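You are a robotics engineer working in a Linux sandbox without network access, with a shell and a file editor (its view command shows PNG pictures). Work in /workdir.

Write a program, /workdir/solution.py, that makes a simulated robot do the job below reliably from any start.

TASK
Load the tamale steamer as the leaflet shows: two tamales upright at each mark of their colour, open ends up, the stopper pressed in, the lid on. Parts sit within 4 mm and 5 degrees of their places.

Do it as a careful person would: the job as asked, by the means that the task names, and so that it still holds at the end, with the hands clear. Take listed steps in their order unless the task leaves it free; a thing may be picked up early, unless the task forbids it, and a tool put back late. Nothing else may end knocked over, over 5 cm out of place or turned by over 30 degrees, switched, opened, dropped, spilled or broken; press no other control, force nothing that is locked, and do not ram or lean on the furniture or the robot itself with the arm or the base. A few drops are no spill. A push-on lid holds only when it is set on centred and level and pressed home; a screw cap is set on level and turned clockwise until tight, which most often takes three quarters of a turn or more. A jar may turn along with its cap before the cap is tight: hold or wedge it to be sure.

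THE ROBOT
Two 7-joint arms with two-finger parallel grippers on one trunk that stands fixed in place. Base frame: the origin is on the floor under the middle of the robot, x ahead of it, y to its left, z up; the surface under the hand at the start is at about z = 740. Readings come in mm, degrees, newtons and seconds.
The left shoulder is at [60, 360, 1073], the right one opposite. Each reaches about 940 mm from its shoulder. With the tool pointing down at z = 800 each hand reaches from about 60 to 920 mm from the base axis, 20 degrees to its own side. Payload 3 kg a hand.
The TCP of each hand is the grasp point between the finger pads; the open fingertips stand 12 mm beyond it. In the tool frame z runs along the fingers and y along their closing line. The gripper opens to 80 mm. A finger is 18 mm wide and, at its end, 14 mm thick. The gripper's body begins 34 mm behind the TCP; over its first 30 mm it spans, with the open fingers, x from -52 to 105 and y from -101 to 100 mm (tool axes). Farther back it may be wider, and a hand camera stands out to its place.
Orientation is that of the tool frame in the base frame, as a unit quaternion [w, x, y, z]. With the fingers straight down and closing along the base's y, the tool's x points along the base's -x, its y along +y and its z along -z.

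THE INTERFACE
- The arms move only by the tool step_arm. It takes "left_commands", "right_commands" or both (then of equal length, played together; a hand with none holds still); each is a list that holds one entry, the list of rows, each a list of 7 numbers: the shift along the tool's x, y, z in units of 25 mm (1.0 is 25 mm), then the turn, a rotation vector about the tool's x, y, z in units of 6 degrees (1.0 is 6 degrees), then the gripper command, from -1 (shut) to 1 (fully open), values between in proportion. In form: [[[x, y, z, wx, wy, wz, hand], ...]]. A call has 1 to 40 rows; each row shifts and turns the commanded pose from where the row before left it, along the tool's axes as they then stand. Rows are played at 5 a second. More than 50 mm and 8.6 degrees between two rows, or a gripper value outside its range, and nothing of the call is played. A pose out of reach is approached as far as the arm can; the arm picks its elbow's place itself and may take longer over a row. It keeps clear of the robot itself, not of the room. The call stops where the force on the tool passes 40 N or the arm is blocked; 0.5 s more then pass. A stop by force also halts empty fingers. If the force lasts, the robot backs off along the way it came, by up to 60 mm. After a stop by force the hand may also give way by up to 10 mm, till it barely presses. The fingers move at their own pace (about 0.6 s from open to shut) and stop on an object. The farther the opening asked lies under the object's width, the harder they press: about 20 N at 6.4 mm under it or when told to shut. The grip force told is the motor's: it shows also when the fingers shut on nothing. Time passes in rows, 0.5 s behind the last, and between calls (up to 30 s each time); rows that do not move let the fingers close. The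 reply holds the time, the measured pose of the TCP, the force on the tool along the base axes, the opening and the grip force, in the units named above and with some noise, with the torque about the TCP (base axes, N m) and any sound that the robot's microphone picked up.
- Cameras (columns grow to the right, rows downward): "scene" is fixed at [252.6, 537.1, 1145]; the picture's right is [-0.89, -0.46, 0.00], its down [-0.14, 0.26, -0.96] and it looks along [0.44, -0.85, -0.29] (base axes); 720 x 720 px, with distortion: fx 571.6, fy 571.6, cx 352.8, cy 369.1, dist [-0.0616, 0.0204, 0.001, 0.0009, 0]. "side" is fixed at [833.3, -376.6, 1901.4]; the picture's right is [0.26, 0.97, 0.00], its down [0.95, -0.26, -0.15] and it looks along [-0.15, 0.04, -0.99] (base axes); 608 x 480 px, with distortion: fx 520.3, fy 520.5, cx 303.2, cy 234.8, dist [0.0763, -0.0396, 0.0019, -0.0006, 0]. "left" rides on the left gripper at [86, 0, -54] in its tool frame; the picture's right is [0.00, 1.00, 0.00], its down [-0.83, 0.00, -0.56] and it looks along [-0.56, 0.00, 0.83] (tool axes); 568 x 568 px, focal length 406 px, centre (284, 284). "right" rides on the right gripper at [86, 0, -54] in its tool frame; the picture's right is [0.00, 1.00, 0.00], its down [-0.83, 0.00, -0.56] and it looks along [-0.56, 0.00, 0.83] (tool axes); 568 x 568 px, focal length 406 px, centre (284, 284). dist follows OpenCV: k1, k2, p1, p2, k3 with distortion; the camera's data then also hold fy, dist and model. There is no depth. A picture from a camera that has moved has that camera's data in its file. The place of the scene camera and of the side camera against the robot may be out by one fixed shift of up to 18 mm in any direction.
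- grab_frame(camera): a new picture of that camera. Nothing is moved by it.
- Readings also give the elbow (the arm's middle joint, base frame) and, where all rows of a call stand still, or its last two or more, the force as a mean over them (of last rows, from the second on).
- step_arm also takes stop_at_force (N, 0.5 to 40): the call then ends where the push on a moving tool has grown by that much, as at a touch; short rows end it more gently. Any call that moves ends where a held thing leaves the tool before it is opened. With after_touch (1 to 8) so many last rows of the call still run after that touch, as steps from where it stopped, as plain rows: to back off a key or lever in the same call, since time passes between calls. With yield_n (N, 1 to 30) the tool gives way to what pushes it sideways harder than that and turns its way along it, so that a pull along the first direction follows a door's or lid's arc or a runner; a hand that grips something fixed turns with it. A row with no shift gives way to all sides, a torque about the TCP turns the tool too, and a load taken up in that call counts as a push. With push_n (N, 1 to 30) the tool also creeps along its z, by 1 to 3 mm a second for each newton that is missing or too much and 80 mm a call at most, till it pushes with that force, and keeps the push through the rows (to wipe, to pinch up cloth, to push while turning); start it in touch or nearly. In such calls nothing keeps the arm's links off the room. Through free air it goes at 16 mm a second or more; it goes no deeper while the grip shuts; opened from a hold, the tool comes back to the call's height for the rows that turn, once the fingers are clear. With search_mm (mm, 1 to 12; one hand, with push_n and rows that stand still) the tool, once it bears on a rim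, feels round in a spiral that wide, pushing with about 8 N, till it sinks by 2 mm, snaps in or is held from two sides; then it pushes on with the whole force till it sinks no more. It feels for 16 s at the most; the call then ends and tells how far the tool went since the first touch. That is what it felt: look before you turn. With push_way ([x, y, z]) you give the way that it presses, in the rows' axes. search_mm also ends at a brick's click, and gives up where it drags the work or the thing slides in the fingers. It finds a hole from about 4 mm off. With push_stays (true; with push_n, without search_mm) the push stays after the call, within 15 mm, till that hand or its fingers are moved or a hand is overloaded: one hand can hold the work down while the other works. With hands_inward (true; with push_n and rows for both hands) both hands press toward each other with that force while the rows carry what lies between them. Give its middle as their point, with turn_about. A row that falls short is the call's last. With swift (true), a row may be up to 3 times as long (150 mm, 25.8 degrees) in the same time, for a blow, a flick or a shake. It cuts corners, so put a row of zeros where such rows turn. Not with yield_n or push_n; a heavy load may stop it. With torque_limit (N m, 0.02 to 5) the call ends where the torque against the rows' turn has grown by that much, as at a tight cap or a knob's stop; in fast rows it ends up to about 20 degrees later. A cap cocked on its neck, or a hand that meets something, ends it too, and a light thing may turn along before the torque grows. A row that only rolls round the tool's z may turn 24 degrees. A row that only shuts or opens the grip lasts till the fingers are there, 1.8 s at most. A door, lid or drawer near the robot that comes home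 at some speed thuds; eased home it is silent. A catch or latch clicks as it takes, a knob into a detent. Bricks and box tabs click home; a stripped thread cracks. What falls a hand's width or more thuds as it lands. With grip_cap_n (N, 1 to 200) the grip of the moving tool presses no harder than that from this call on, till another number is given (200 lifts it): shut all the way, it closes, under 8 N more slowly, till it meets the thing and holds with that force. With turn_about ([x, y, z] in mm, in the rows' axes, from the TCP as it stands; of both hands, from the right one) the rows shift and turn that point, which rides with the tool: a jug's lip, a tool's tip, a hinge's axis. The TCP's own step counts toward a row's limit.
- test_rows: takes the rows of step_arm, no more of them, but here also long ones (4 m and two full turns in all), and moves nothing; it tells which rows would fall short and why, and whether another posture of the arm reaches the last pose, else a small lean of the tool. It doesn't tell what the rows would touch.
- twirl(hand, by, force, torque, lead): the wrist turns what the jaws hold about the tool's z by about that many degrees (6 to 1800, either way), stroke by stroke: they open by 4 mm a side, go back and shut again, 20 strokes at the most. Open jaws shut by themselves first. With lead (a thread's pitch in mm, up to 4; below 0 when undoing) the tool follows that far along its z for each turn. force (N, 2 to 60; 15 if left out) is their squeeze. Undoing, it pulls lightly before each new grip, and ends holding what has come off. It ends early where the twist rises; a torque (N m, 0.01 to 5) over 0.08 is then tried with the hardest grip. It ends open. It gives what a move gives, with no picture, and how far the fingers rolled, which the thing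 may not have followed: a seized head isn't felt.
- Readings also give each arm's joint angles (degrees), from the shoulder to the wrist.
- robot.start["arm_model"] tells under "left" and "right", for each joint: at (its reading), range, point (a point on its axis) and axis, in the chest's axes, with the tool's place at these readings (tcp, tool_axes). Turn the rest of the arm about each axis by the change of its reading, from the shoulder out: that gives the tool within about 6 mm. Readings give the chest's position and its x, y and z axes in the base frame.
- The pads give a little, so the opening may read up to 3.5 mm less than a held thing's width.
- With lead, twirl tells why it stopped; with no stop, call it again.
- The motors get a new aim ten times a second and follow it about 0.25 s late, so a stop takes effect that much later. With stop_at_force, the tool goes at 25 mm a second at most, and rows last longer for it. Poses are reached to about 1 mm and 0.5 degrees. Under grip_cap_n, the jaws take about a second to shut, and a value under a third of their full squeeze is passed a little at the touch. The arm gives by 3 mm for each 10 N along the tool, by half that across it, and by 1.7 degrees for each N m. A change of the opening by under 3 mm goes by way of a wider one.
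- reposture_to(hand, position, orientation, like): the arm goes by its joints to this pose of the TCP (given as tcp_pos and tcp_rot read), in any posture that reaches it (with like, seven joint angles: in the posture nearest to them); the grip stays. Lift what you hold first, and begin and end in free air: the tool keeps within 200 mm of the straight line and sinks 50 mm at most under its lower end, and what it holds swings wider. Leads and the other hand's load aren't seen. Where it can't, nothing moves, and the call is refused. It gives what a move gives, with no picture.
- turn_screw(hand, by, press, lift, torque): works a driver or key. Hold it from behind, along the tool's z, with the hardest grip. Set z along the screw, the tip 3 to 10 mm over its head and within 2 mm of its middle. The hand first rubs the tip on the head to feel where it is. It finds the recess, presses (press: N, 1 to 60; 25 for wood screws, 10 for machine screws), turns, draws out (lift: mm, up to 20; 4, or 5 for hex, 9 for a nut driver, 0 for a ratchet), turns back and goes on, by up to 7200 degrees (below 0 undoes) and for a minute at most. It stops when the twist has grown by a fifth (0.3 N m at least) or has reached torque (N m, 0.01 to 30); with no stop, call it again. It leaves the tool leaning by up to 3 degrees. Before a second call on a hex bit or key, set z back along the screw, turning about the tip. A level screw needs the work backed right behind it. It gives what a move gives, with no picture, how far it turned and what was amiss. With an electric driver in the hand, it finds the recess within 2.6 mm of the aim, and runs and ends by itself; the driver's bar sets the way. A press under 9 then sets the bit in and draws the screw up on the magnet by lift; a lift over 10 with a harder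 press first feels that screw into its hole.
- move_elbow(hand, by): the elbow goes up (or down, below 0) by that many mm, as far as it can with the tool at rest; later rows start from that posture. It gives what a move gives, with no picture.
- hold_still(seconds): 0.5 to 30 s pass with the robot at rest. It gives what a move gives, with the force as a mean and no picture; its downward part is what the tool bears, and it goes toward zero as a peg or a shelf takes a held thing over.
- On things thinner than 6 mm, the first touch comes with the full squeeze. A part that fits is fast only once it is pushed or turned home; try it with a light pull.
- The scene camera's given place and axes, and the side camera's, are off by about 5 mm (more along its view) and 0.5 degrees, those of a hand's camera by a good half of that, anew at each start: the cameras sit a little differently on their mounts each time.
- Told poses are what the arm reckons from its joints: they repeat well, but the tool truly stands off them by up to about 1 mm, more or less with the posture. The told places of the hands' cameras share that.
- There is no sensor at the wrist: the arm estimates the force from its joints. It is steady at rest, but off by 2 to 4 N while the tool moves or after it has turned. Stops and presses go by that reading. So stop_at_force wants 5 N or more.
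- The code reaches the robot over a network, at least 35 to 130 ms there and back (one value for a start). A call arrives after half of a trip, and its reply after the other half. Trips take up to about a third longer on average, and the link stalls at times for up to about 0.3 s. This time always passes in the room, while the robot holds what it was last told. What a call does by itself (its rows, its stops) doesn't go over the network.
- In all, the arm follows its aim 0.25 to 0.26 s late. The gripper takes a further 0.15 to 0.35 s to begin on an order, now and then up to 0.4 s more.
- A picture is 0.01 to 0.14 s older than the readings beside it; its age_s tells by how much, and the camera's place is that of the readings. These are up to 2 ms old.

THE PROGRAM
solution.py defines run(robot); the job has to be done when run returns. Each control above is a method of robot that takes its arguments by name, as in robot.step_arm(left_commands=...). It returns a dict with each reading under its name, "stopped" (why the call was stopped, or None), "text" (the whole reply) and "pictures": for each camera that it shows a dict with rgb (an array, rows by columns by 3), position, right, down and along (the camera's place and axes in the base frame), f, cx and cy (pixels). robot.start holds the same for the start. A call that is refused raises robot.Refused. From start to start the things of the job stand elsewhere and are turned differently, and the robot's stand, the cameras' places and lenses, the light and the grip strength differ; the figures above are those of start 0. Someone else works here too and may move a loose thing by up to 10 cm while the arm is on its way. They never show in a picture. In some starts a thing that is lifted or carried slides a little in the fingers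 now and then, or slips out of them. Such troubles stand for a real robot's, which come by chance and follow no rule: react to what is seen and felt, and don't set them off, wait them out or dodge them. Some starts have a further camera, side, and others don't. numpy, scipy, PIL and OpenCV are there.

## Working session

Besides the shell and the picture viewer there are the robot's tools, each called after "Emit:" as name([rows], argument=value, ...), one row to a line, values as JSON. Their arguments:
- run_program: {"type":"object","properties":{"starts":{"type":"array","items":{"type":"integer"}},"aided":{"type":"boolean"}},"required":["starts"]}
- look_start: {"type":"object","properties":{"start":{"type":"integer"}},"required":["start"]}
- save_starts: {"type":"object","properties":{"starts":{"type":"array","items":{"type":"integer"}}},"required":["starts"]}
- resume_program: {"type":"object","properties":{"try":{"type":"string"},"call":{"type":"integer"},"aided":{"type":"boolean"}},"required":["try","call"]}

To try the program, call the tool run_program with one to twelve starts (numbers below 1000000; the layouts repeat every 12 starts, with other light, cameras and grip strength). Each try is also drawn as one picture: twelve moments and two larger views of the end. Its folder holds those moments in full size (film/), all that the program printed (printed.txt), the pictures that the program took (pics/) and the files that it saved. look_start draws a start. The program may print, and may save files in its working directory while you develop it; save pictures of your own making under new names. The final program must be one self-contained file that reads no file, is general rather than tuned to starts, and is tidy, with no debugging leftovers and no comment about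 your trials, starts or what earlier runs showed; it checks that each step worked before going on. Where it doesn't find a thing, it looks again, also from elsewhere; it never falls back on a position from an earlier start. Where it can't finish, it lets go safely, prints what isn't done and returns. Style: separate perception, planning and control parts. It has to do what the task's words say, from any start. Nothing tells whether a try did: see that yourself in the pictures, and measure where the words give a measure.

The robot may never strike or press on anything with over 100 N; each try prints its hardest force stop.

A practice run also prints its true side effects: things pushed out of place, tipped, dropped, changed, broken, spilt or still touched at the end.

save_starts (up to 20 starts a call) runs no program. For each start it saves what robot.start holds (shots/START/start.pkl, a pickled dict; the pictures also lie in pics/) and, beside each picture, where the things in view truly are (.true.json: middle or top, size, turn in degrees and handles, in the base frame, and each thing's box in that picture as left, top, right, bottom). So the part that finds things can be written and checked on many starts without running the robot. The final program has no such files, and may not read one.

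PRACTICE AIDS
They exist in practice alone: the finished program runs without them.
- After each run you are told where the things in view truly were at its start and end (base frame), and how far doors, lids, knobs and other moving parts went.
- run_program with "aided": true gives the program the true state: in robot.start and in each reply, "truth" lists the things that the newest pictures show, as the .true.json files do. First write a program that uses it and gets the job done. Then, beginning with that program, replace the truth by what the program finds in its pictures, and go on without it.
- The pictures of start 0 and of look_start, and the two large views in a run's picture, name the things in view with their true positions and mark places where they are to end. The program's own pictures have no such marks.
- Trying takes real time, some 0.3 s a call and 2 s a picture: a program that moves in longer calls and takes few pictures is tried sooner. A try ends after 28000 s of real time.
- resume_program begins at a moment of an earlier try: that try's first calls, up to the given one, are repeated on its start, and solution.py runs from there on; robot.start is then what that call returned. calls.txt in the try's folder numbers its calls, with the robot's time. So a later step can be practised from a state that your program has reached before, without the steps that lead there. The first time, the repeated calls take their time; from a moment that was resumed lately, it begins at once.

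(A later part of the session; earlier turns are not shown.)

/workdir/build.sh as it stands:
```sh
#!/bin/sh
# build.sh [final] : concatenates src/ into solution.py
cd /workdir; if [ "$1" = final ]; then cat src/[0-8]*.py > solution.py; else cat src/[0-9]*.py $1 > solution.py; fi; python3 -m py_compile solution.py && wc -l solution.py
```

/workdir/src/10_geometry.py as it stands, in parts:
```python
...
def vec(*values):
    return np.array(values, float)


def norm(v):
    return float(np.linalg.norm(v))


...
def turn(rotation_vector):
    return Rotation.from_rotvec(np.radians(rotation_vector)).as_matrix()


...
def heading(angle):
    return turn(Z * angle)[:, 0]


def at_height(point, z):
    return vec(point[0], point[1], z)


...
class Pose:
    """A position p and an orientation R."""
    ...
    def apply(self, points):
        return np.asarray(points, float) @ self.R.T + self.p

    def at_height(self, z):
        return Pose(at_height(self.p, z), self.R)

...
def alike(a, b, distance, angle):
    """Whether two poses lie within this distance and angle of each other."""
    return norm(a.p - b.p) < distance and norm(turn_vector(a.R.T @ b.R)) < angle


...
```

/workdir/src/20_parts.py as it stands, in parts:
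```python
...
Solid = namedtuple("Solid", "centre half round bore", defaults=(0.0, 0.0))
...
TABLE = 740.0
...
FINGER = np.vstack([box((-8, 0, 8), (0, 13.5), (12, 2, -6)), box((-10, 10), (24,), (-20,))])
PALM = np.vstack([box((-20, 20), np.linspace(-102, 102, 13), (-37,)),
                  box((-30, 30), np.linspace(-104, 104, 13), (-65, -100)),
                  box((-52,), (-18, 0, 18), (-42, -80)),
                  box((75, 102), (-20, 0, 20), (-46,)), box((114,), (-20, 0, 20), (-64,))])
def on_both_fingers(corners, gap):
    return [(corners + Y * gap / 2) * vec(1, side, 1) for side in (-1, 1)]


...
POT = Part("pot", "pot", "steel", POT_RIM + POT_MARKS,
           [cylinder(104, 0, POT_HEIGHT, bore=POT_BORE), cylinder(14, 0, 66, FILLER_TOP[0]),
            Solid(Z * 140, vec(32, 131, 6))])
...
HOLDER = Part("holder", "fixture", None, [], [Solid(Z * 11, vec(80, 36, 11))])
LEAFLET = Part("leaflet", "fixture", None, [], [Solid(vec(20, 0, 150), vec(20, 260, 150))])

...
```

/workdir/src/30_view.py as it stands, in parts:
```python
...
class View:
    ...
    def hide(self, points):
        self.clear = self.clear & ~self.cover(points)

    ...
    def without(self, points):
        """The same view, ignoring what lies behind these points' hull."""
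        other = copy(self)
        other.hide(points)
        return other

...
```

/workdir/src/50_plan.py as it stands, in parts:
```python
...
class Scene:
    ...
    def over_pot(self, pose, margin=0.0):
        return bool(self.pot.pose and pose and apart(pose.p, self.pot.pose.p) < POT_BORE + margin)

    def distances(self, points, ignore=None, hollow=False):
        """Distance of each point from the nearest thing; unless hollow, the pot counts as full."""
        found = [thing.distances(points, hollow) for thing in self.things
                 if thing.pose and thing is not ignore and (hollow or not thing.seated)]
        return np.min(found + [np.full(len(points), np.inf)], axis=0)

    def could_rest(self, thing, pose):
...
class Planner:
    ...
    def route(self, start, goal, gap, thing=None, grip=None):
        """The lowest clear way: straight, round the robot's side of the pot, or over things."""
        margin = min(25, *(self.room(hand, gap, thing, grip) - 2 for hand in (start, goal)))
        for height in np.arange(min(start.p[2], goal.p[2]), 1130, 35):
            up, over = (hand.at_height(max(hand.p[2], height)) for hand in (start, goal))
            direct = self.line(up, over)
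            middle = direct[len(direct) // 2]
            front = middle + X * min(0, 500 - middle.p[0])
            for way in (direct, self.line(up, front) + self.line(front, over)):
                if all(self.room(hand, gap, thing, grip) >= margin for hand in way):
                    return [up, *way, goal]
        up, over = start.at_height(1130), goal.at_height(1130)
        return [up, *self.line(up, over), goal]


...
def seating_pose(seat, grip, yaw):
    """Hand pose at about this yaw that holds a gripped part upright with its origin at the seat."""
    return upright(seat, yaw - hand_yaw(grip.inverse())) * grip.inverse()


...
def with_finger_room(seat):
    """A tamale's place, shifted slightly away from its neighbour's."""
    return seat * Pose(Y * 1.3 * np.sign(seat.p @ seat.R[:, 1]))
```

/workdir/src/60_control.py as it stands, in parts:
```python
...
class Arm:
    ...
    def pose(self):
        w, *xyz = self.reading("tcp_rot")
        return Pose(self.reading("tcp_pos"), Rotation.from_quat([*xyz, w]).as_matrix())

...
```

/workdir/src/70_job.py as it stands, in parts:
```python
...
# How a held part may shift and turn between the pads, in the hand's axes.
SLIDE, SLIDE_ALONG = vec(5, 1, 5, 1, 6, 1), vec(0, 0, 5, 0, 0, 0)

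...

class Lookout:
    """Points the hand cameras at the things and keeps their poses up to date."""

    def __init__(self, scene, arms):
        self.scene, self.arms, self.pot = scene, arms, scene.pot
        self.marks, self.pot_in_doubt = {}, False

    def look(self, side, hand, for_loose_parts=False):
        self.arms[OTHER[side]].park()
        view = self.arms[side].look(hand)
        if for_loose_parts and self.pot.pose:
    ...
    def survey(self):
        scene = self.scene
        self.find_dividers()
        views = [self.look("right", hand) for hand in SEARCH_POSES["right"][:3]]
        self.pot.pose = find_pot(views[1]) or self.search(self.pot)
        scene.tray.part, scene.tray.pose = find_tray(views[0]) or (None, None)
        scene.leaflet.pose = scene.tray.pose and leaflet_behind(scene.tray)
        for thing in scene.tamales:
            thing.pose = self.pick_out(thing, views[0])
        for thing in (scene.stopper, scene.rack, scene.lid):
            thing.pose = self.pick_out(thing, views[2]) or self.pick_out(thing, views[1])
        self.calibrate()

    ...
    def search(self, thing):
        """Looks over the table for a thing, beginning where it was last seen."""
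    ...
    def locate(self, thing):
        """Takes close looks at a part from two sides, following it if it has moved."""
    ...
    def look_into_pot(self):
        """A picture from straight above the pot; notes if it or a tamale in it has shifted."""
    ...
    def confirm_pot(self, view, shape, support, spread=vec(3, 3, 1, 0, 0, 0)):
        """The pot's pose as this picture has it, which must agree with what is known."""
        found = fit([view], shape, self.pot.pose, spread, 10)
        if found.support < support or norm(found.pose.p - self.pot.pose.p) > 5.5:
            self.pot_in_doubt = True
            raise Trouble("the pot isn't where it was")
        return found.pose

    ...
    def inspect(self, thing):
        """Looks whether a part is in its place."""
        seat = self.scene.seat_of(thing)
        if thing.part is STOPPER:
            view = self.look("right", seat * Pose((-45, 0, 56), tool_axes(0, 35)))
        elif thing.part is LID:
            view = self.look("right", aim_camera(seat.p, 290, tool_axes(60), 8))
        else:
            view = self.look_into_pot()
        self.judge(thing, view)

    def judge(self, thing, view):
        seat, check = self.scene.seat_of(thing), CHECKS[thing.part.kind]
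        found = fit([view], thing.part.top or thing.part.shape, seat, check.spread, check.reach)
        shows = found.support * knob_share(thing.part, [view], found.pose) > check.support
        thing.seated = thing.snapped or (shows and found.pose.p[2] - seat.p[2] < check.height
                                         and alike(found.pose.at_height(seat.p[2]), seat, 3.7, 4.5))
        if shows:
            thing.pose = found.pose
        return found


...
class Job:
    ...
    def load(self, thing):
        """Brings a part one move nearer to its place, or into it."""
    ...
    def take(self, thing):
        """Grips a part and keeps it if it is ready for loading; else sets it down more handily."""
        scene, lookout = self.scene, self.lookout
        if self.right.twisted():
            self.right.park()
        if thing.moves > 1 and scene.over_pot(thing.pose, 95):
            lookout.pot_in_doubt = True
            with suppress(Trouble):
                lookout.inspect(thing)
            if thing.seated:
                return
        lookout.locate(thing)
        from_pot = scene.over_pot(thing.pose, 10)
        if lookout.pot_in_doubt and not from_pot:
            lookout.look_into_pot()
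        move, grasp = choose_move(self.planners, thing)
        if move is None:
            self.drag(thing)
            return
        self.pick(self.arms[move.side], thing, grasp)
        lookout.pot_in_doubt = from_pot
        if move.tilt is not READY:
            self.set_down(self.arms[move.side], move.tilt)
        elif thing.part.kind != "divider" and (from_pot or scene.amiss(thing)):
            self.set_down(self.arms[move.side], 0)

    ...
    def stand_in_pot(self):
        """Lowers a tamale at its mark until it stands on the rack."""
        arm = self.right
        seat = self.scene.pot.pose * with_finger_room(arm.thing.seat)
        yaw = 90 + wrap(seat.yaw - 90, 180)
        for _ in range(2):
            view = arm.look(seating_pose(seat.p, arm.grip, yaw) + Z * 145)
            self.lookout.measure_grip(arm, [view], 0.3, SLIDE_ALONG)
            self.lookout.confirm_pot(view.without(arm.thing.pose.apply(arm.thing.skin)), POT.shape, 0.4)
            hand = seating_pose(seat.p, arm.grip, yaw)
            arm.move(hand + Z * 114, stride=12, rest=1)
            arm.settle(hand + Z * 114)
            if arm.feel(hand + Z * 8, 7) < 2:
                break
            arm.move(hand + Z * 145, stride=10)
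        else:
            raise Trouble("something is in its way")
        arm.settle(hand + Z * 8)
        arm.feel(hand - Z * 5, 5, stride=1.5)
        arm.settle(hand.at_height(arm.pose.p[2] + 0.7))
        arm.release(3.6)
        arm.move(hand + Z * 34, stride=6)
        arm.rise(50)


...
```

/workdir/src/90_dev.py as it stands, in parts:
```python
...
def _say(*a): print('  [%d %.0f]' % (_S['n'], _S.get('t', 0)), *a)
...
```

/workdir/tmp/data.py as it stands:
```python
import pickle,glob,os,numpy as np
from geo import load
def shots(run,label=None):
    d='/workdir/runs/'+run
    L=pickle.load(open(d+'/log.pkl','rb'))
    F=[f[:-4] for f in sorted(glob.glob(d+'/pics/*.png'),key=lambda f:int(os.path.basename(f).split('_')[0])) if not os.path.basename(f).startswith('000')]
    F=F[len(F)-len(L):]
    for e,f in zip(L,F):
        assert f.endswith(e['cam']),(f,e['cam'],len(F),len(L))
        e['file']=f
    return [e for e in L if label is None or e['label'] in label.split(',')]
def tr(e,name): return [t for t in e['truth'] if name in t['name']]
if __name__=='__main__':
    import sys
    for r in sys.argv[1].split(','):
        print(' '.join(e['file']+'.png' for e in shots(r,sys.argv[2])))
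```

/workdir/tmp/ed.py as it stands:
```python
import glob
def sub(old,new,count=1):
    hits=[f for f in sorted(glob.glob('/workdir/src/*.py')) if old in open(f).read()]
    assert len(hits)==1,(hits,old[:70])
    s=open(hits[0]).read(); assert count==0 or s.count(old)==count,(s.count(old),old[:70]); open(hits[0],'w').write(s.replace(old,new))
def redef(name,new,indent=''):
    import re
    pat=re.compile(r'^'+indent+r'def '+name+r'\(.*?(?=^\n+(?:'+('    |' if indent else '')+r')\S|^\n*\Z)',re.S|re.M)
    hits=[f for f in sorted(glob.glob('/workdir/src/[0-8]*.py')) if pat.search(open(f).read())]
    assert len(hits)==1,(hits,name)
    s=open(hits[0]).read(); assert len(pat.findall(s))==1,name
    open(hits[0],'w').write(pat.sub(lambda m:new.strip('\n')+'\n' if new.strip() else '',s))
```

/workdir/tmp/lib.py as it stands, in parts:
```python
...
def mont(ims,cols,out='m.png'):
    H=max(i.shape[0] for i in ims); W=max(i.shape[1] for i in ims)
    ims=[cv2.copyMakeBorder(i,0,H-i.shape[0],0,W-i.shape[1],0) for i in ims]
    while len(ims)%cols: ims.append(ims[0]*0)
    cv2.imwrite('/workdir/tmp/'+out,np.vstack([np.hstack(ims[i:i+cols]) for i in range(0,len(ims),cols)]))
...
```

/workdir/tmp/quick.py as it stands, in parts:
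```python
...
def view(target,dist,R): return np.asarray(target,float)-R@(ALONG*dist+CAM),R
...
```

```bash
cd /workdir/tmp && python - <<'EOF'
from lib import *
D=np.load('place.npy'); D=D[D[:,11]>.7]
for yaw in (135,-45,45,-135):
    for s in (1,-1):
        d=D[(abs(D[:,2]-yaw)<1)&(D[:,1]==s)]
        print(yaw,s,len(d),'err(hand)',d[:,3:5].mean(0),d[:,3:5].std(0),'foot',d[:,7:9].mean(0),'pot',d[:,16:18].mean(0),d[:,16:18].std(0),'res',(d[:,3:5]-d[:,7:9]).std(0),(d[:,3:5]-d[:,7:9]+d[:,16:18]).mean(0),(d[:,3:5]-d[:,7:9]+d[:,16:18]).std(0))
for r in D[np.argsort(-D[:,12])[:6]]: print(r[[22,23,2,1]],'err',r[3:5],'foot',r[7:9],'pot',r[16:18],'grip',r[18:22])
EOF
ls ../runs/031_start27; ls ../runs/031_start27/film | tail -4
```

```text
135 1 14 err(hand) [-0.76 -0.28] [0.53 0.58] foot [ 0.37 -0.04] pot [0.47 0.2 ] [0.25 0.31] res [0.37 0.34] [-0.67 -0.04] [0.32 0.47]
135 -1 14 err(hand) [-0.8  -0.16] [0.34 0.52] foot [0.33 0.09] pot [0.49 0.18] [0.12 0.26] res [0.35 0.47] [-0.64 -0.08] [0.4  0.44]
-45 1 14 err(hand) [-0.66  0.21] [0.65 0.5 ] foot [0.69 0.35] pot [0.67 0.1 ] [0.18 0.22] res [0.42 0.36] [-0.68 -0.04] [0.46 0.33]
-45 -1 14 err(hand) [-0.62  0.11] [0.65 0.54] foot [ 0.76 -0.1 ] pot [0.62 0.21] [0.17 0.26] res [0.46 0.49] [-0.76  0.43] [0.46 0.5 ]
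45 1 14 err(hand) [-0.45  0.68] [0.56 0.71] foot [-0.06  0.09] pot [ 0.12 -0.49] [0.25 0.32] res [0.59 0.69] [-0.28  0.1 ] [0.51 0.52]
45 -1 13 err(hand) [-0.51  0.5 ] [0.54 0.44] foot [-0.14 -0.01] pot [ 0.08 -0.6 ] [0.25 0.25] res [0.46 0.47] [-0.29 -0.09] [0.41 0.39]
-135 1 13 err(hand) [0.2  0.42] [0.56 0.63] foot [0.24 0.03] pot [ 0.1  -0.62] [0.16 0.17] res [0.5  0.45] [ 0.06 -0.24] [0.43 0.44]
-135 -1 13 err(hand) [0.13 0.72] [0.33 0.57] foot [ 0.5  -0.07] pot [ 0.14 -0.53] [0.22 0.17] res [0.37 0.47] [-0.24  0.26] [0.43 0.4 ]
[ 74. 392.  45.   1.] err [-1.38  2.3 ] foot [-0.15  0.28] pot [ 0.43 -0.85] grip [-0.11  0.72 49.61 29.5 ]
[  52.  684. -135.   -1.] err [0.47 2.18] foot [0.62 0.48] pot [ 0.73 -0.76] grip [-0.24 -0.62 49.94 28.8 ]
[ 48. 459.  45.   1.] err [0.02 1.48] foot [-0.06 -0.19] pot [-0.03 -0.89] grip [-0.23 -0.34 49.71 29.4 ]
[ 93. 439.  45.   1.] err [-0.22  1.45] foot [0.09 0.22] pot [ 0.39 -0.85] grip [ 0.04 -0.06 50.19 29.2 ]
[ 57. 254. 135.  -1.] err [-0.51 -1.24] foot [ 0.3  -0.16] pot [0.33 0.19] grip [-0.29 -0.03 49.83 29.8 ]
[ 26. 245. 135.  -1.] err [-1.26 -0.93] foot [ 0.05 -0.28] pot [0.5  0.14] grip [-0.02  0.2  49.9  29.6 ]
calls.txt
film
film.png
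log.pkl
pics
printed.txt
solution.py
08_777s.png
09_909s.png
10_1119s.png
11_1262s.png
```

```bash
cd /workdir/tmp && python - <<'EOF'
import re,glob,numpy as np,collections
D=collections.defaultdict(list)
for f in glob.glob('../runs/02[3-7]_*/printed.txt')+glob.glob('../runs/031_*/printed.txt'):
    for l in open(f):
        m=re.search(r'judge (.{3,6}) (True|False) \[(.*?)\] \[(.*?)\] sup (\S+)',l)
        if m and m[2]=='True': D[m[1]].append([*map(float,m[3].split()),*map(float,m[4].split()),float(m[5])])
np.set_printoptions(precision=2,suppress=True,linewidth=170)
for k,d in D.items():
    d=np.array(d); print(k,len(d),'off',np.sort(np.hypot(d[:,0],d[:,1]))[::-1][:4],'z',d[:,2].min(),d[:,2].max(),'rot',np.sort(np.linalg.norm(d[:,3:6],axis=1))[::-1][:3],'sup',np.sort(d[:,6])[:4])
EOF
cat ../src/40_find.py
```

```text
stoppe 18 off [1.73 1.08 0.92 0.85] z -0.5 0.5 rot [0. 0. 0.] sup [0.64 0.64 0.64 0.65]
rack 24 off [1.81 1.78 1.77 1.75] z 1.3 7.5 rot [2.3  1.91 1.58] sup [0.78 0.81 0.86 0.86]
wide d 18 off [1.71 1.5  1.2  1.14] z -1.6 1.0 rot [0.9 0.3 0.1] sup [0.66 0.8  0.85 0.86]
narrow 18 off [1.34 1.3  1.3  1.3 ] z 0.4 1.7 rot [0.2 0.2 0.2] sup [0.86 0.88 0.89 0.9 ]
banana 66 off [2.9  2.56 2.55 2.52] z 0.0 0.0 rot [2.7 2.2 2. ] sup [0.84 0.85 0.86 0.87]
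corn h 53 off [3.54 2.8  2.71 2.62] z 0.0 0.0 rot [3.5 1.5 1.3] sup [0.62 0.8  0.81 0.83]
lid 13 off [1.77 1.7  1.65 1.48] z -0.4 0.6 rot [0.3  0.3  0.22] sup [0.94 0.97 0.97 0.98]
# ======================================================================================
# Perception: finding the parts
# ======================================================================================

CELL = 2.5
TABLE_GRID = np.stack(np.meshgrid(np.arange(230, 1035, CELL), np.arange(-980, 520, CELL), [0.0],
                                  indexing="ij"), -1)[:, :, 0]
USUAL_SHARE = {"green": 0.35, "warm": 0.85, "red": 0.5, "steel": 0.55, "blue": 0.4}
ANY_POSE = vec(30, 30, 12, 15, 15, 30)


def plan_view(view, field, z):
    """A picture's field as seen straight from above on the level z."""
    points = TABLE_GRID + Z * z
    steep = np.linalg.norm(points - view.eye.p, axis=2) < 2.6 * (view.eye.p[2] - z)
    return view.sample(field * view.clear, points) * steep


def template(radius, inner, outer):
    """Kernel giving a field's mean over one region less its mean over another."""
    x, y = np.mgrid[-radius:radius + 1:CELL, -radius:radius + 1:CELL]
    inside = inner(x, y)
    around = outer(x, y) & ~inside
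    return (inside / inside.sum() - around / around.sum()).astype(np.float32)


def disc_template(radius, margin):
    return template(CELL * np.ceil((radius + margin) / CELL), lambda x, y: np.hypot(x, y) < radius,
                    lambda x, y: np.hypot(x, y) < radius + margin)


def bar_template(half_length, half_width, yaw, margin=8):
    def within(extra):
        c, s, _ = heading(yaw)
        return lambda x, y: ((abs(c * x + s * y) < half_length + extra)
                             & (abs(c * y - s * x) < half_width + extra))

    radius = CELL * np.ceil(np.hypot(half_length + margin, half_width + margin) / CELL)
    return template(radius, within(0), within(margin))


def peaks(view, field, z, kernels, least, count, spacing=30):
    """Places on the level z where a kernel answers best, each with that kernel's index."""
    plan = plan_view(view, field, z)
    answers = np.array([cv2.filter2D(plan, -1, kernel) for kernel in kernels])
    best, places = answers.max(0), []
    while len(places) < count and best.max() > least:
        i, j = np.unravel_index(best.argmax(), best.shape)
        places.append((TABLE_GRID[i, j] + Z * z, answers[:, i, j].argmax()))
        best[np.linalg.norm(TABLE_GRID - TABLE_GRID[i, j], axis=2) < spacing] = -np.inf
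    return places


def blobs(mask, least_area):
    contours = cv2.findContours(mask.astype(np.uint8), cv2.RETR_EXTERNAL, cv2.CHAIN_APPROX_NONE)[0]
    return [c[:, 0].astype(np.float32) for c in contours if cv2.contourArea(c) > least_area]


def lying(position, yaw, roll=0.0):
    """Pose with the part's z axis level and pointing along yaw."""
    return Pose(position, turn(Z * (yaw - 90)) @ turn(X * -90) @ turn(Z * roll))


def wall_colours(view, centre, angles):
    """Redness and blueness inside the pot's wall at the marks' height, and where it shows."""
    outward = np.array([heading(angle) for angle in angles])
    points = centre + outward * POT_BORE + Z * MARK_HEIGHT
    sight = points - view.eye.p
    shows = np.sum(sight * outward, 1) > 0.2 * np.linalg.norm(sight, axis=1)
    shows &= view.sample(view.clear, points) > 0.99
    return view.sample(view.redness, points), view.sample(view.blueness, points), shows


def find_pot(view, last=None):
    """The pot's pose, from its rim, the marks in its wall and its filler."""
    if last is not None:
        found = fit([view], POT.shape, last, vec(10, 10, 0.5, 0, 0, 5), 14)
        if found.support > 0.6 and fit([view], POT_MARKS, found.pose, np.zeros(6), 0).support > 0.4:
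            return found.pose
    rim = template(105, lambda x, y: abs(np.hypot(x, y) - 100.5) < 3.5,
                   lambda x, y: abs(np.hypot(x, y) - 92) < 4)
    detail = np.clip(view.light - cv2.GaussianBlur(view.light, (0, 0), 8), -0.3, 0.3)
    for place, _ in peaks(view, detail, TABLE + POT_HEIGHT, [rim], 0.1, 3):
        found = fit([view], POT_RIM, Pose(at_height(place, TABLE)), vec(10, 10, 1, 0, 0, 0), 8)
        if found.support < 0.55 or found.seen < 0.6:
            continue
        angles = np.arange(0, 360, 2.0)
        _, blueness, shows = wall_colours(view, found.pose.p, angles)
        phase = np.sum(shows * (blueness < 0.1) * np.exp(4j * np.radians(angles - 45)))
        options = [upright(found.pose.p, np.degrees(np.angle(phase)) / 4 + 90 * k) for k in range(4)]
        if last is None:
            guess = max(options, key=lambda pose: fit([view], POT_FILLER, pose, ON_SURFACE, 5).support)
        else:
            guess = min(options, key=lambda pose: abs(wrap(pose.yaw - last.yaw)))
        return fit([view], POT.shape, guess, ON_SURFACE, 6).pose
    return None


def read_marks(views, pot):
    """The diagonals of the pot that bear green marks, and those that bear yellow ones."""
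    samples = [wall_colours(view, pot.p, pot.yaw + vec(*DIAGONALS)) for view in views]
    redness, _, shows = np.array(samples).transpose(1, 0, 2)
    order = np.argsort((redness * shows).sum(0) / np.maximum(shows.sum(0), 1))
    return sorted(DIAGONALS[i] for i in order[:2]), sorted(DIAGONALS[i] for i in order[2:])


def find_tray(view):
    """The blue tray as an obstacle, with its pose."""
    for blob in blobs(view.clear & (view.blueness - view.redness > 0.8), 4000):
        border = view.on_level(blob, TABLE + TRAY_RIM)[:, :2].astype(np.float32)
        centre, size, yaw = cv2.minAreaRect(border)
        if min(size) > 180:
            half = vec(*size, TRAY_RIM) / 2
            rims = [Solid((half - 3) * side + half * Z, np.where(side, 3, half)) for side in (X, -X, Y, -Y)]
            return Part("tray", "fixture", "blue", [], rims), upright(at_height(centre, TABLE), yaw)
    return None


def leaflet_behind(tray):
    """The pose of the leaflet, which leans back from a finger's length behind the tray."""
    ahead = tray.pose.R[0]
    extent = max(ahead @ rim.centre + abs(ahead) @ rim.half for rim in tray.part.solids)
    return Pose(tray.pose.p + X * (extent + 35), turn(Y * 20))


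def likeness(part, view):
    """How much each pixel has the part's colour; corn husk is a little yellower than the table."""
    if part.colour == "warm":
        return (0.4 + np.clip(-view.redness / 0.15, -0.2, 0.8)) * view.mask("warm")
    return view.mask(part.colour) * 1.0 if part.colour else 0.4 + 0.6 * view.mask("steel")


def guess_stopper(part, view):
    for blob in blobs(view.mask("red"), 60):
        pixel, radius = cv2.minEnclosingCircle(blob)
        centre = view.on_level(vec(*pixel), TABLE + 14)
        if 11 < radius * view.depth(centre) / view.focal < 26:
            yield Pose(centre)
            yield Pose(centre, DOWN)
            yield from (lying(centre - Z * 0.7, yaw) for yaw in range(0, 360, 45))


def guess_disc(part, view):
    """The rack or the lid stands upright, or on its knob with one edge up."""
    rim, height = part.shape[-1].corners[-1], part.shape[0].corners[-1, 2]
    kernel = disc_template(norm(rim[:2]), 14)
    for place, _ in peaks(view, view.mask("steel"), TABLE + rim[2], [kernel], 0.3, 3, 80):
        yield Pose(at_height(place, TABLE))
        middle = view.on_level(view.project(place), TABLE + height - rim[2])
        for axis in (X * 180, *(heading(yaw) * 160 for yaw in range(0, 360, 45))):
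            yield Pose(middle, turn(axis)) * Pose(Z * -rim[2])


def guess_tamale(part, view):
    field, yaws = likeness(part, view), range(0, 180, 12)
    for place, index in peaks(view, field, TABLE + 18, [bar_template(52, 20, y) for y in yaws], 0.2, 7):
        yield lying(place, yaws[index])
        yield lying(view.on_level(view.project(place), TABLE + 22), yaws[index], 90)
        middle = view.on_level(view.project(place), TABLE + 52)
        yield from (upright(middle, yaw) for yaw in (0, 60, 120))
    for place, _ in peaks(view, field, TABLE + 97, [disc_template(15, 8)], 0.25, 2):
        yield from (upright(at_height(place, TABLE + 52), yaw) for yaw in (0, 60, 120))


def guess_divider(part, view):
    """A standing divider is guessed from the top edge of the blue one, a flat one by its colour."""
    for blob in blobs(view.mask("blue"), 300):
        polygon = cv2.approxPolyDP(cv2.convexHull(blob), 2.5, True)[:, 0]
        corners = view.on_level(polygon, TABLE + HOLDER_LEVEL + 40)
        for start, end in combinations(corners, 2):
            if abs(norm(end - start) - 185) < 25:
                blue = upright((start + end) / 2 - Z * 40, wrap(bearing(end - start), 180))
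                if part is NARROW_DIVIDER:
                    yield blue
                elif refine(NARROW_DIVIDER, [view], blue)[0] > 0.6:
                    yield from (blue + blue.R[:, 1] * side * HOLDER_SPACING for side in (-1, 1))
    yaws = range(0, 180, 8)
    bars = [bar_template(94, 40, yaw, 12) for yaw in yaws]
    for place, index in peaks(view, view.blueness > 0.2, TABLE + 1, bars, 0.5, 3, 80):
        yield lying(place, yaws[index] + 90)


GUESSERS = {"stopper": guess_stopper, "disc": guess_disc, "tamale": guess_tamale,
            "divider": guess_divider}


def colour_share(views, corners, colour):
    """How much of a convex body's visible silhouette has this colour."""
    inside = np.concatenate([
        view.colours[colour][view.cover(corners) & view.clear & (view.horizon > view.depth(corners).mean())]
        for view in views])
    return inside.mean() if len(inside) else 0.0


def knob_share(part, views, pose):
    """From 0 to 1: how plainly the knob or cap, where there should be one, shows in its colour."""
    colour, knob = {"disc": "black", "stopper": "red"}.get(part.kind), part.shape[0]
    views = [view for view in views if colour and turned_toward(view, knob, pose)]
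    return min(1.0, 2 * colour_share(views, pose.apply(knob.corners), colour)) if views else 1.0


def band_contrast(part, view, pose, levels):
    """How much redder a tamale is at these levels along it than to either side of them."""
    toward = unit(pose.inverse().apply(view.eye.p) * vec(1, 1, 0))
    girth = part.shape[0].corners * vec(1, 1, 0)
    arcs = girth[girth @ toward > 0.7 * np.linalg.norm(girth, axis=1)] + np.reshape(levels, (-1, 1, 1)) * Z
    below, *band, above = (np.median(view.sample(view.redness, pose.apply(arcs + Z * dz)), axis=1)
                           for dz in (-8, -2, 0, 2, 8))
    return np.mean(band, axis=0) - np.maximum(below, above)


def tamale_marks(part, views, pose):
    """From 0 to 1: how plainly the tie or the filling shows where this pose puts them."""
    tie = np.mean([band_contrast(part, view, pose, TAMALE_BAND)[0] for view in views]) / 0.025
    if tie < 1 and pose.tilt < 45:
        return max(tie, fit(views, part.top[:1], pose, vec(1, 1, 1, 0, 0, 0), 3).support ** 2)
    return np.clip(tie, 0, 1)


def shows_its_face(plate, views):
    """Seen edge on, a plate can't be told from any other straight edge."""
    return any(abs(unit(view.eye.p - plate.p) @ plate.R[:, 1]) > 0.3 for view in views)


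def confidence(part, views, found):
    """From 0 to 1: how well a fitted pose explains the pictures."""
    pose = found.pose
    score = found.support * min(1.0, found.seen / (0.45 if part.kind in ("divider", "top") else 0.7))
    mirrors_table = part.kind == "disc" and 40 < pose.tilt < 140
    if part.colour and not mirrors_table:
        share = colour_share(views, pose.apply(part.shape[-1].corners), part.colour)
        score *= min(1.0, share / USUAL_SHARE[part.colour]) ** 2
    score *= knob_share(part, views, pose)
    if part.kind == "divider" and pose.tilt > 55:
        score *= found.support
    if part.kind == "tamale" and score > 0.3:
        score *= (1 + tamale_marks(part, views, pose)) / 2
    return float(score) * (0.9 if part.kind in ("tamale", "disc") and pose.tilt > 145 else 1)


def second_guesses(part, views, pose):
    """Poses that a first fit is easily mistaken for."""
    if part.kind == "tamale":
        levels = np.arange(-24.0, 25.0)
        band = pose.apply(Z * levels[band_contrast(part, views[0], pose, levels).argmax()])
        for way in (pose.R, pose.turned(Y * 180).R):
            yield Pose(band - way[:, 2] * TAMALE_BAND, way)
    elif part.kind == "divider" and pose.tilt > 10:
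        yield pose.turned(X * 180)
    elif part.kind == "disc" and pose.tilt > 10:
        whole = Piece(np.vstack([piece.corners for piece in part.shape]), BLUER)
        yield from (pose, fit(views, [whole], pose, ANY_POSE, 24).pose)
        if len(views) > 1:
            yield pose * Pose(Z * 2 * part.shape[-1].corners[-1, 2], DOWN)


def refine(part, views, guess, reach_mm=7.0, spread=NEAR_SURFACE):
    """Confidence and pose of a part near a guess, which tells how it rests."""
    if part.kind == "disc" and guess.tilt > 10:
        spread = ANY_POSE
    if part.kind == "divider" and abs(guess.p[2] - TABLE - HOLDER_LEVEL) < 5:
        views = [view.without(guess.apply(HOLDER_SLOT)) for view in views]
    reach = np.clip(reach_mm * views[0].focal / views[0].depth(guess.p), 4, 24)
    fits = [fit(views, part.shape, guess, spread, reach)]
    for other in second_guesses(part, views, fits[0].pose) if fits[0].support > 0.3 else ():
        other = other if spread is ANY_POSE else other.at_height(guess.p[2])
        fits.append(fit(views, part.shape, other, spread, reach / 2))
    return surest((confidence(part, views, f), f.pose) for f in fits)


def surest(finds):
    return max(finds, key=lambda pair: pair[0], default=(0.0, None))


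def find_all(part, view, least=0.55):
    """Confidence and pose of each part of this kind in a picture, the surest first."""
    found = []
    for guess in GUESSERS[part.kind](part, view):
        pixel = view.project(guess.p[None])
        if not any(score > 0.75 and read(view.cover(pose.apply(part.shape[-1].corners)), pixel)[0]
                   for score, pose in found if part.kind == "tamale"):
            found.append(refine(part, [view], guess))
    distinct = []
    for score, pose in sorted(found, key=lambda pair: -pair[0]):
        beneath = view.on_level(view.project(pose.p), TABLE)
        lowest = min(pose.apply(piece.corners)[:, 2].min() for piece in part.shape)
        if score > least and abs(lowest - TABLE - 4) < 10 and all(apart(beneath, other) > 30 for _, _, other in distinct):
            distinct.append((score, pose, beneath))
    return [(score, pose) for score, pose, _ in distinct]


def as_seen_in_pot(part):
    return part._replace(kind="top", colour=None, shape=part.top)


def find_in_pot(part, views, pot, distances):
    """Confidences and poses for a tamale that stands or leans on the rack, found by its filling."""
    leans = [turn(heading(yaw) * tilt) for tilt in (12, 28) for yaw in range(0, 360, 60)] + [np.eye(3)]
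    level = TABLE + RACK_TOP + 100
    for place, _ in peaks(views[0], views[0].mask("warm"), level, [disc_template(13, 9)], 0.15, 30, 20):
        if apart(place, pot.p) < POT_BORE - 10 and distances(place[None])[0] > 4:
            for lean, yaw in product(leans, (0, 60, 120)):
                guess = Pose(place, lean) * upright(Z * -49, yaw)
                if distances(guess.apply(np.outer((-40, 0), Z))).min() > 6:
                    yield refine(as_seen_in_pot(part), views, guess, spread=vec(6, 6, 3, 6, 6, 30))


class Evidence:
    """A picture's edges and colours, laid out for rating thousands of poses of a part at once."""

    COMPASS = ring(1.0, count=16)[:, :2].astype(np.float32)

    def __init__(self, part, view):
        logs = np.log(cv2.GaussianBlur(view.rgb, (0, 0), 1.3) + 12) @ np.float32(OPPONENT.T)
        down, across = np.gradient(logs, axis=(0, 1))
        edges = np.stack([np.linalg.norm(across * c + down * s, axis=2) for c, s in self.COMPASS[:8]], -1)
        self.edges = np.clip((edges - 0.7 * np.roll(edges, 4, -1)) / 0.04 - 0.2, 0, 1)
        self.view, self.colour, self.horizon = view, likeness(part, view), view.horizon * view.clear
        self.wide_edges = self.edges

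    def loosen(self, pixels):
        """Lets an edge count from this far away."""
        grown = cv2.dilate(self.edges, np.ones((2 * int(pixels / 2) + 1,) * 2, np.uint8))
        self.wide_edges = cv2.GaussianBlur(grown, (0, 0), pixels / 2)

    def cells(self, points):
        pixels = np.clip(np.rint(self.view.project(points)), 0, len(self.colour) - 1).astype(int)
        return pixels[..., 1], pixels[..., 0]

    def shown_colour(self, points):
        """Whether each point is open to view, and how much it has the part's colour there."""
        cells = self.cells(points)
        shows = self.horizon[cells] + 6 > self.view.depth(points)
        return shows, self.colour[cells] * shows

    def rate(self, bodies):
        """How well each body, given by its corners, agrees with the picture."""
        pixels = np.float32(self.view.project(bodies))
        extreme = np.argmax(self.COMPASS @ pixels.transpose(0, 2, 1), axis=2)[..., None]
        corners, pixels = (np.take_along_axis(values, extreme, 1) for values in (bodies, pixels))
        sides, steps = (np.roll(values, -1, 1) - values for values in (corners, pixels))
        points = corners[:, :, None] + sides[:, :, None] * vec(1, 3, 5, 7)[:, None] / 8
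        normal = np.rint(np.arctan2(-steps[..., :1], steps[..., 1:]) * 8 / np.pi).astype(int) % 8
        lengths = np.linalg.norm(steps, axis=2, keepdims=True) + 1e-6
        weights = self.shown_colour(points)[0] * lengths / (4 * lengths.sum(1, keepdims=True))
        on_edge = np.sum(weights * self.wide_edges[(*self.cells(points), normal)], (1, 2))
        inside = points + (bodies.mean(1)[:, None, None] - points) * vec(0.2, 0.6, 0.3, 0.5)[:, None]
        coloured = np.sum(weights * self.colour[self.cells(inside)], (1, 2))
        return (on_edge + 0.1) * (coloured + 0.1) / (weights.sum((1, 2)) + 0.3) ** 2


def guess_any_pose(part, views, middle, radius, distances):
    """Likely poses of a part that may lie askew: random ones, of which the best are varied in turn."""
    chance, pictures = np.random.default_rng(0), [Evidence(part, view) for view in views]
    corners = part.shape[-1].corners
    corners = corners[::max(1, len(corners) // 70)]
    places = at_height(middle, TABLE + 110) + chance.uniform(-1, 1, (200000, 3)) * vec(radius, radius, 110)
    shows, colours = np.sum([picture.shown_colour(places) for picture in pictures], axis=0)
    odds = (colours / (shows + 0.5)) ** 6 * (distances(places) > -3) + 1e-9
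    places = chance.choice(places, 30000, p=odds / odds.sum())
    turns = Rotation.random(len(places), chance).as_matrix()
    for scatter in (12, 10, 8, 6, 5, 4, 3, 2):
        cores = places[:, None] + 0.6 * corners[::len(corners) // 7] @ turns.transpose(0, 2, 1)
        free = np.minimum(distances(cores.reshape(-1, 3)).reshape(len(places), -1), cores[..., 2] - TABLE)
        ratings = np.exp(np.minimum(free + 2, 0).mean(1) / 2)
        for picture in pictures:
            picture.loosen(scatter)
            for batch in np.array_split(np.arange(len(places)), len(places) // 1000 + 1):
                ratings[batch] *= picture.rate(corners @ turns[batch].transpose(0, 2, 1) + places[batch, None])
        order = np.argsort(-ratings)
        kinds = np.hstack([places / 16, abs(turns[:, :, 2]) * 3])[order].astype(int)
        best = order[np.sort(np.unique(kinds, axis=0, return_index=True)[1])[:2 * scatter ** 2]]
        leaders = [Pose(places[i], turns[i]) for i in best[:6]]
        parents = np.resize(best, 6000)
        changes = chance.normal(0, scatter / 2, (len(parents), 6))
        changes[:len(best)] = 0
        places = places[parents] + changes[:, :3]
        levers = [np.linalg.norm(np.cross(corners, axis), axis=1).max() for axis in np.eye(3)]
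        turns = turns[parents] @ turn(np.degrees(changes[:, 3:] / levers))
    return leaders
```

```bash
cd /workdir/tmp && cat > e1.py <<'EOF'
from ed import *
sub('''    def distances(self, points, ignore=None, hollow=False):
        """Distance of each point from the nearest thing; unless hollow, the pot counts as full."""
        found = [thing.distances(points, hollow) for thing in self.things
                 if thing.pose and thing is not ignore and (hollow or not thing.seated)]
        return np.min(found + [np.full(len(points), np.inf)], axis=0)
''','''    def distances_from_each(self, points, ignore=None, hollow=False):
        """Distance of each point from each thing; unless hollow, the pot counts as full."""
        found = [thing.distances(points, hollow) for thing in self.things
                 if thing.pose and thing is not ignore and (hollow or not thing.seated)]
        return np.array(found + [np.full(len(points), np.inf)])

    def distances(self, points, ignore=None, hollow=False):
        return self.distances_from_each(points, ignore, hollow).min(axis=0)
''')
redef('room','''
    def clearances(self, hand, gap, thing=None, grip=None):
        """The hand's clearance from each thing but this one; with a grip, the held thing's too."""
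        points = hand.apply(np.vstack([PALM, *on_both_fingers(FINGER, gap)]))
        above_table = points[:, 2].min() > TABLE + 1.5
        if grip:
            points = np.vstack([points, (hand * grip).apply(thing.skin)])
        return np.where(above_table, self.scene.distances_from_each(points, thing).min(1), -np.inf)

    def room(self, hand, gap, thing=None, grip=None):
        return self.clearances(hand, gap, thing, grip).min()
''','    ')
sub('''        margin = min(25, *(self.room(hand, gap, thing, grip) - 2 for hand in (start, goal)))
''','''        clearances = partial(self.clearances, gap=gap, thing=thing, grip=grip)
        margins = np.minimum(25, np.minimum(clearances(start), clearances(goal)) - 2)
''')
sub("if all(self.room(hand, gap, thing, grip) >= margin for hand in way):","if all(all(clearances(hand) >= margins) for hand in way):")
sub("Solid(vec(20, 0, 150), vec(20, 260, 150))","Solid(vec(20, -270, 150), vec(20, 270, 150))")
redef('leaflet_behind','''
def leaflet_behind(tray, pot):
    """The leaflet's left foot: it leans back from just behind the tray, to the right of the pot."""
    ahead = tray.pose.R[0]
    extent = max(ahead @ rim.centre + abs(ahead) @ rim.half for rim in tray.part.solids)
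    return Pose((tray.pose.p[0] + extent + 35, pot.pose.p[1] - 120, TABLE), turn(Y * 20))
''')
sub("leaflet_behind(scene.tray)","leaflet_behind(scene.tray, self.pot)")
sub("SLIDE, SLIDE_ALONG = vec(5, 1, 5, 1, 6, 1), vec(0, 0, 5, 0, 0, 0)","SLIDE, SLIDE_ALONG = vec(5, 1, 5, 1, 6, 1), vec(0, 1, 5, 1, 0, 0)")
sub('''            self.lookout.confirm_pot(view.without(arm.thing.pose.apply(arm.thing.skin)), POT.shape, 0.4)
            hand = seating_pose(seat.p, arm.grip, yaw)
''','''            view.hide(arm.thing.pose.apply(arm.thing.skin))
            hand = seating_pose(self.lookout.confirm_pot(view, POT.shape, 0.4).apply(place.p), arm.grip, yaw)
''')
sub('''        arm = self.right
        seat = self.scene.pot.pose * with_finger_room(arm.thing.seat)
''','''        arm, place = self.right, with_finger_room(self.right.thing.seat)
        seat = self.scene.pot.pose * place
''')
sub('''        thing.seated = thing.snapped or (shows and found.pose.p[2] - seat.p[2] < check.height
                                         and alike(found.pose.at_height(seat.p[2]), seat, 3.7, 4.5))
''','''        tolerance = TOLERANCE if thing.seated or thing.troubles > 2 else TOLERANCE - 0.7
        thing.seated = thing.snapped or (shows and found.pose.p[2] - seat.p[2] < check.height
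                                         and alike(found.pose.at_height(seat.p[2]), seat, *tolerance))
''')
sub('''

class Lookout:''','''
TOLERANCE = vec(4, 5)


class Lookout:''')
sub('''4)}

TOLERANCE''','''4)}
# How far a part may sit from its place, in mm and degrees; the first tries aim for less.
TOLERANCE''') if False else None
sub('''            view = self.look_into_pot()
        self.judge(thing, view)
''','''            view = self.look_into_pot()
        return self.judge(thing, view)
''')
sub('''        if thing.moves > 1 and scene.over_pot(thing.pose, 95):
            lookout.pot_in_doubt = True
            with suppress(Trouble):
                lookout.inspect(thing)
            if thing.seated:
                return
        lookout.locate(thing)
''','''        stands_near_seat = False
        if thing.moves > 1 and scene.over_pot(thing.pose, 95):
            lookout.pot_in_doubt = True
            with suppress(Trouble):
                stands_near_seat = lookout.inspect(thing).support > 0.8 and thing.part.top
            if thing.seated:
                return
        if not stands_near_seat:
            lookout.locate(thing)
''')
EOF
python e1.py; grep -n -B4 -A3 '^TOLERANCE' ../src/70_job.py; cat > t14.py <<'EOF'
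from lib import *
ims=[]
for L in range(12):
    for s in range(L,140,12):
        f='../shots/%d/pics/000_side.png'%s
        if not os.path.exists(f): continue
        T=[]
        for s2 in range(L,140,12):
            for g in glob.glob('../shots/%d/pics/*.true.json'%s2):
                t=json.load(open(g)); T+=t if isinstance(t,list) else t.get('things',t)
        tray=[t for t in T if 'tray' in t['name']]; pot=[t for t in T if 'pot' in t['name']]
        if not(tray and pot): print(L,'no truth',len(tray),len(pot)); break
        tray,pot=tray[0],pot[0]; a=np.radians(tray['yaw']); ext=(abs(np.cos(a))*285+abs(np.sin(a))*272)/2
        P=Pose((tray['centre'][0]+ext+35,pot['centre'][1]-120,740),turn(Y*20)).apply(np.array([[0,0,0],[0,0,300],[0,-540,300],[0,-540,0.]]))
        c=json.load(open(f[:-3]+'json')); R=np.array([c['right'],c['down'],c['along']]); q=(P-c['position'])@R.T
        uv=q[:,:2]/q[:,2:]*c['f']+[c['cx'],c['cy']]
        im=cv2.imread(f); cv2.polylines(im,[uv.astype(np.int32)],True,(255,0,255),2); cv2.putText(im,str(s),(10,30),0,1,(0,255,255),2); ims.append(cv2.resize(im,None,fx=.62,fy=.62,interpolation=cv2.INTER_AREA)); break
mont(ims,4)
EOF
python t14.py
```

```text
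11-Check = namedtuple("Check", "spread reach support height")
12-CHECKS = {"stopper": Check(vec(3, 3, 5, 0, 0, 0), 14, 0.5, 4), "disc": Check(vec(5, 5, 8, 5, 5, 0), 10, 0.55, 11),
13-          "divider": Check(vec(3, 3, 3, 0, 0, 3), 6, 0.55, 4), "tamale": Check(vec(5, 5, 0, 0, 0, 6), 9, 0.6, 4)}
14-
15:TOLERANCE = vec(4, 5)
16-
17-
18-class Lookout:
```

View /workdir/tmp/m.png

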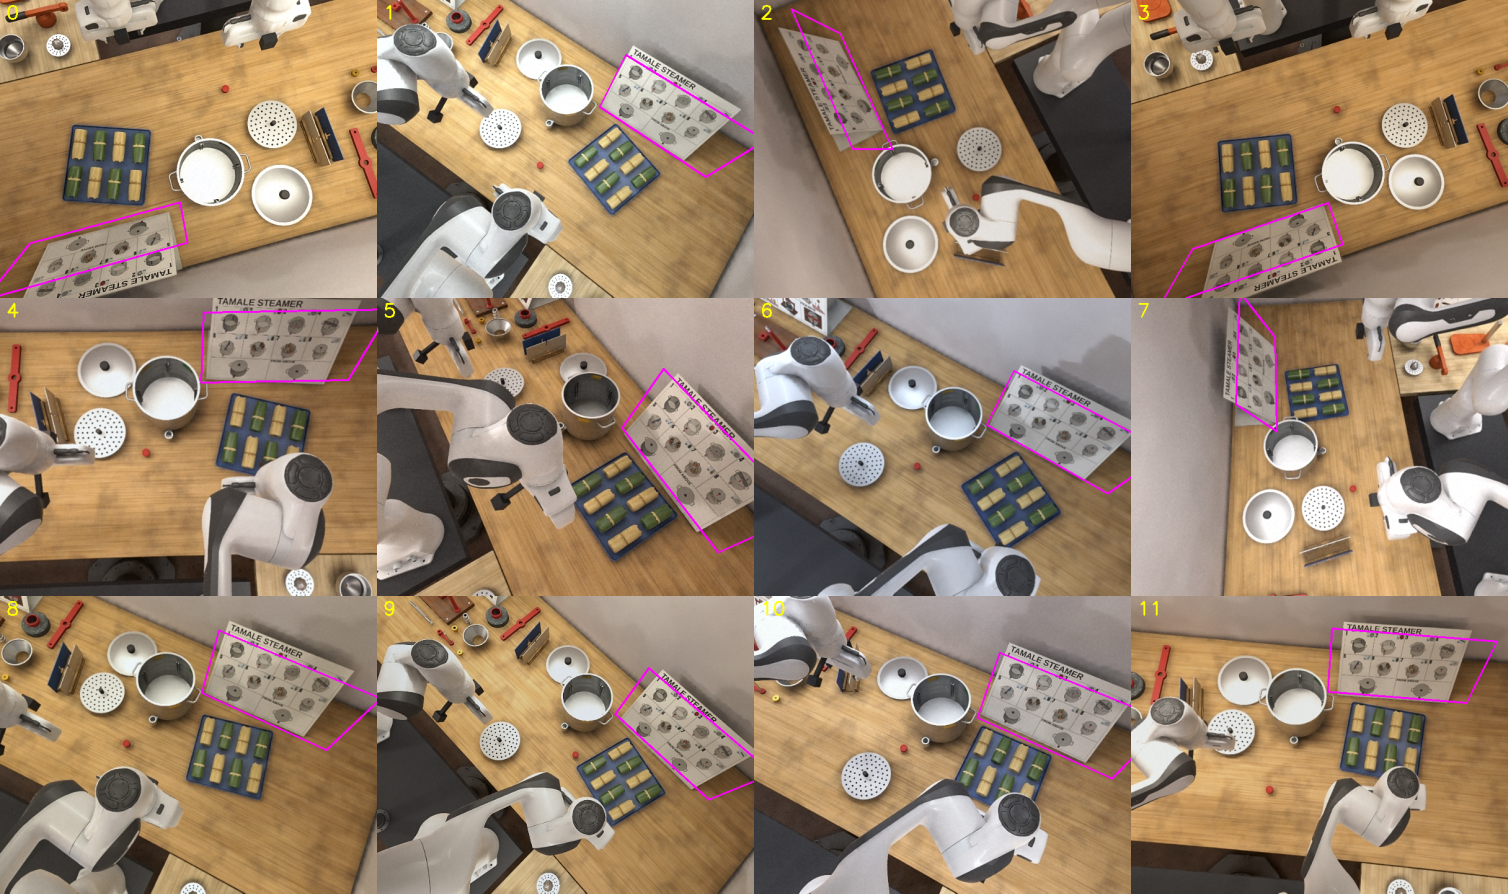

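```bash
cd /workdir/tmp && python - <<'EOF'
from ed import *
sub("pot.pose.p[1] - 120","pot.pose.p[1] - 110")
sub('''4)}

TOLERANCE''','''4)}
# How far a part may sit from its place, in mm and degrees; the first tries must do better.
TOLERANCE''')
EOF
cat x_inj.py; cat > x_off.py <<'EOF'
_wfr = with_finger_room; _rng = np.random.default_rng(3)
def with_finger_room(seat):
    t = _S['thing']
    if t.troubles or _rng.random() < .3: return _wfr(seat)
    a = _rng.uniform(-20, 200); d = heading(a) * 4.5 * vec(1, np.sign(seat.p @ seat.R[:, 1]), 0); _say('OFFSET', d)
    return seat * Pose(d)
EOF
cd .. && ./build.sh tmp/x_off.py && cd tmp && python t3.py 2>&1 | tail -14 | cut -c1-200
```

```text
SEED=2; RATE=dict(stopper=.6,disc=.3,divider=.35,tamale=.3)

LIMIT = 3300
def DROP(arm, t):
    _rng = _S.setdefault('rng', np.random.default_rng(SEED + int(_S['job'].scene.lid.pose.p[0]) if _S['job'].scene.lid.pose else SEED))
    pot = _S['job'].scene.pot.pose.p; k = t.part.kind; u = _rng.uniform()
    if t.troubles > 1 or _rng.uniform() > RATE[k]: return None
    if k == 'tamale' and nearest_rest(t.pose) == 0: return lambda p, s: apart(p, pot) < 55 + 90 * u and p[2] > 900
    if k == 'tamale' and t.pose.p[1] > -350: return None
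    return lambda p, s: s > 40 + 330 * u
2110 solution.py
Traceback (most recent call last):
  File "/workdir/tmp/t3.py", line 17, in <module>
    c=np.mean([t.pose.p for t in sc.tamales if t.pose],0); sc.tray.part=Part('tray','fixture','blue',[],[Solid(137*e+Z*6,np.where(e,3,vec(140,140,6))) for e in (X,-X,Y,-Y)]); sc.tray.pose=upright(at_h
                                                                                                                                                                                                        
TypeError: leaflet_behind() missing 1 required positional argument: 'pot'
```

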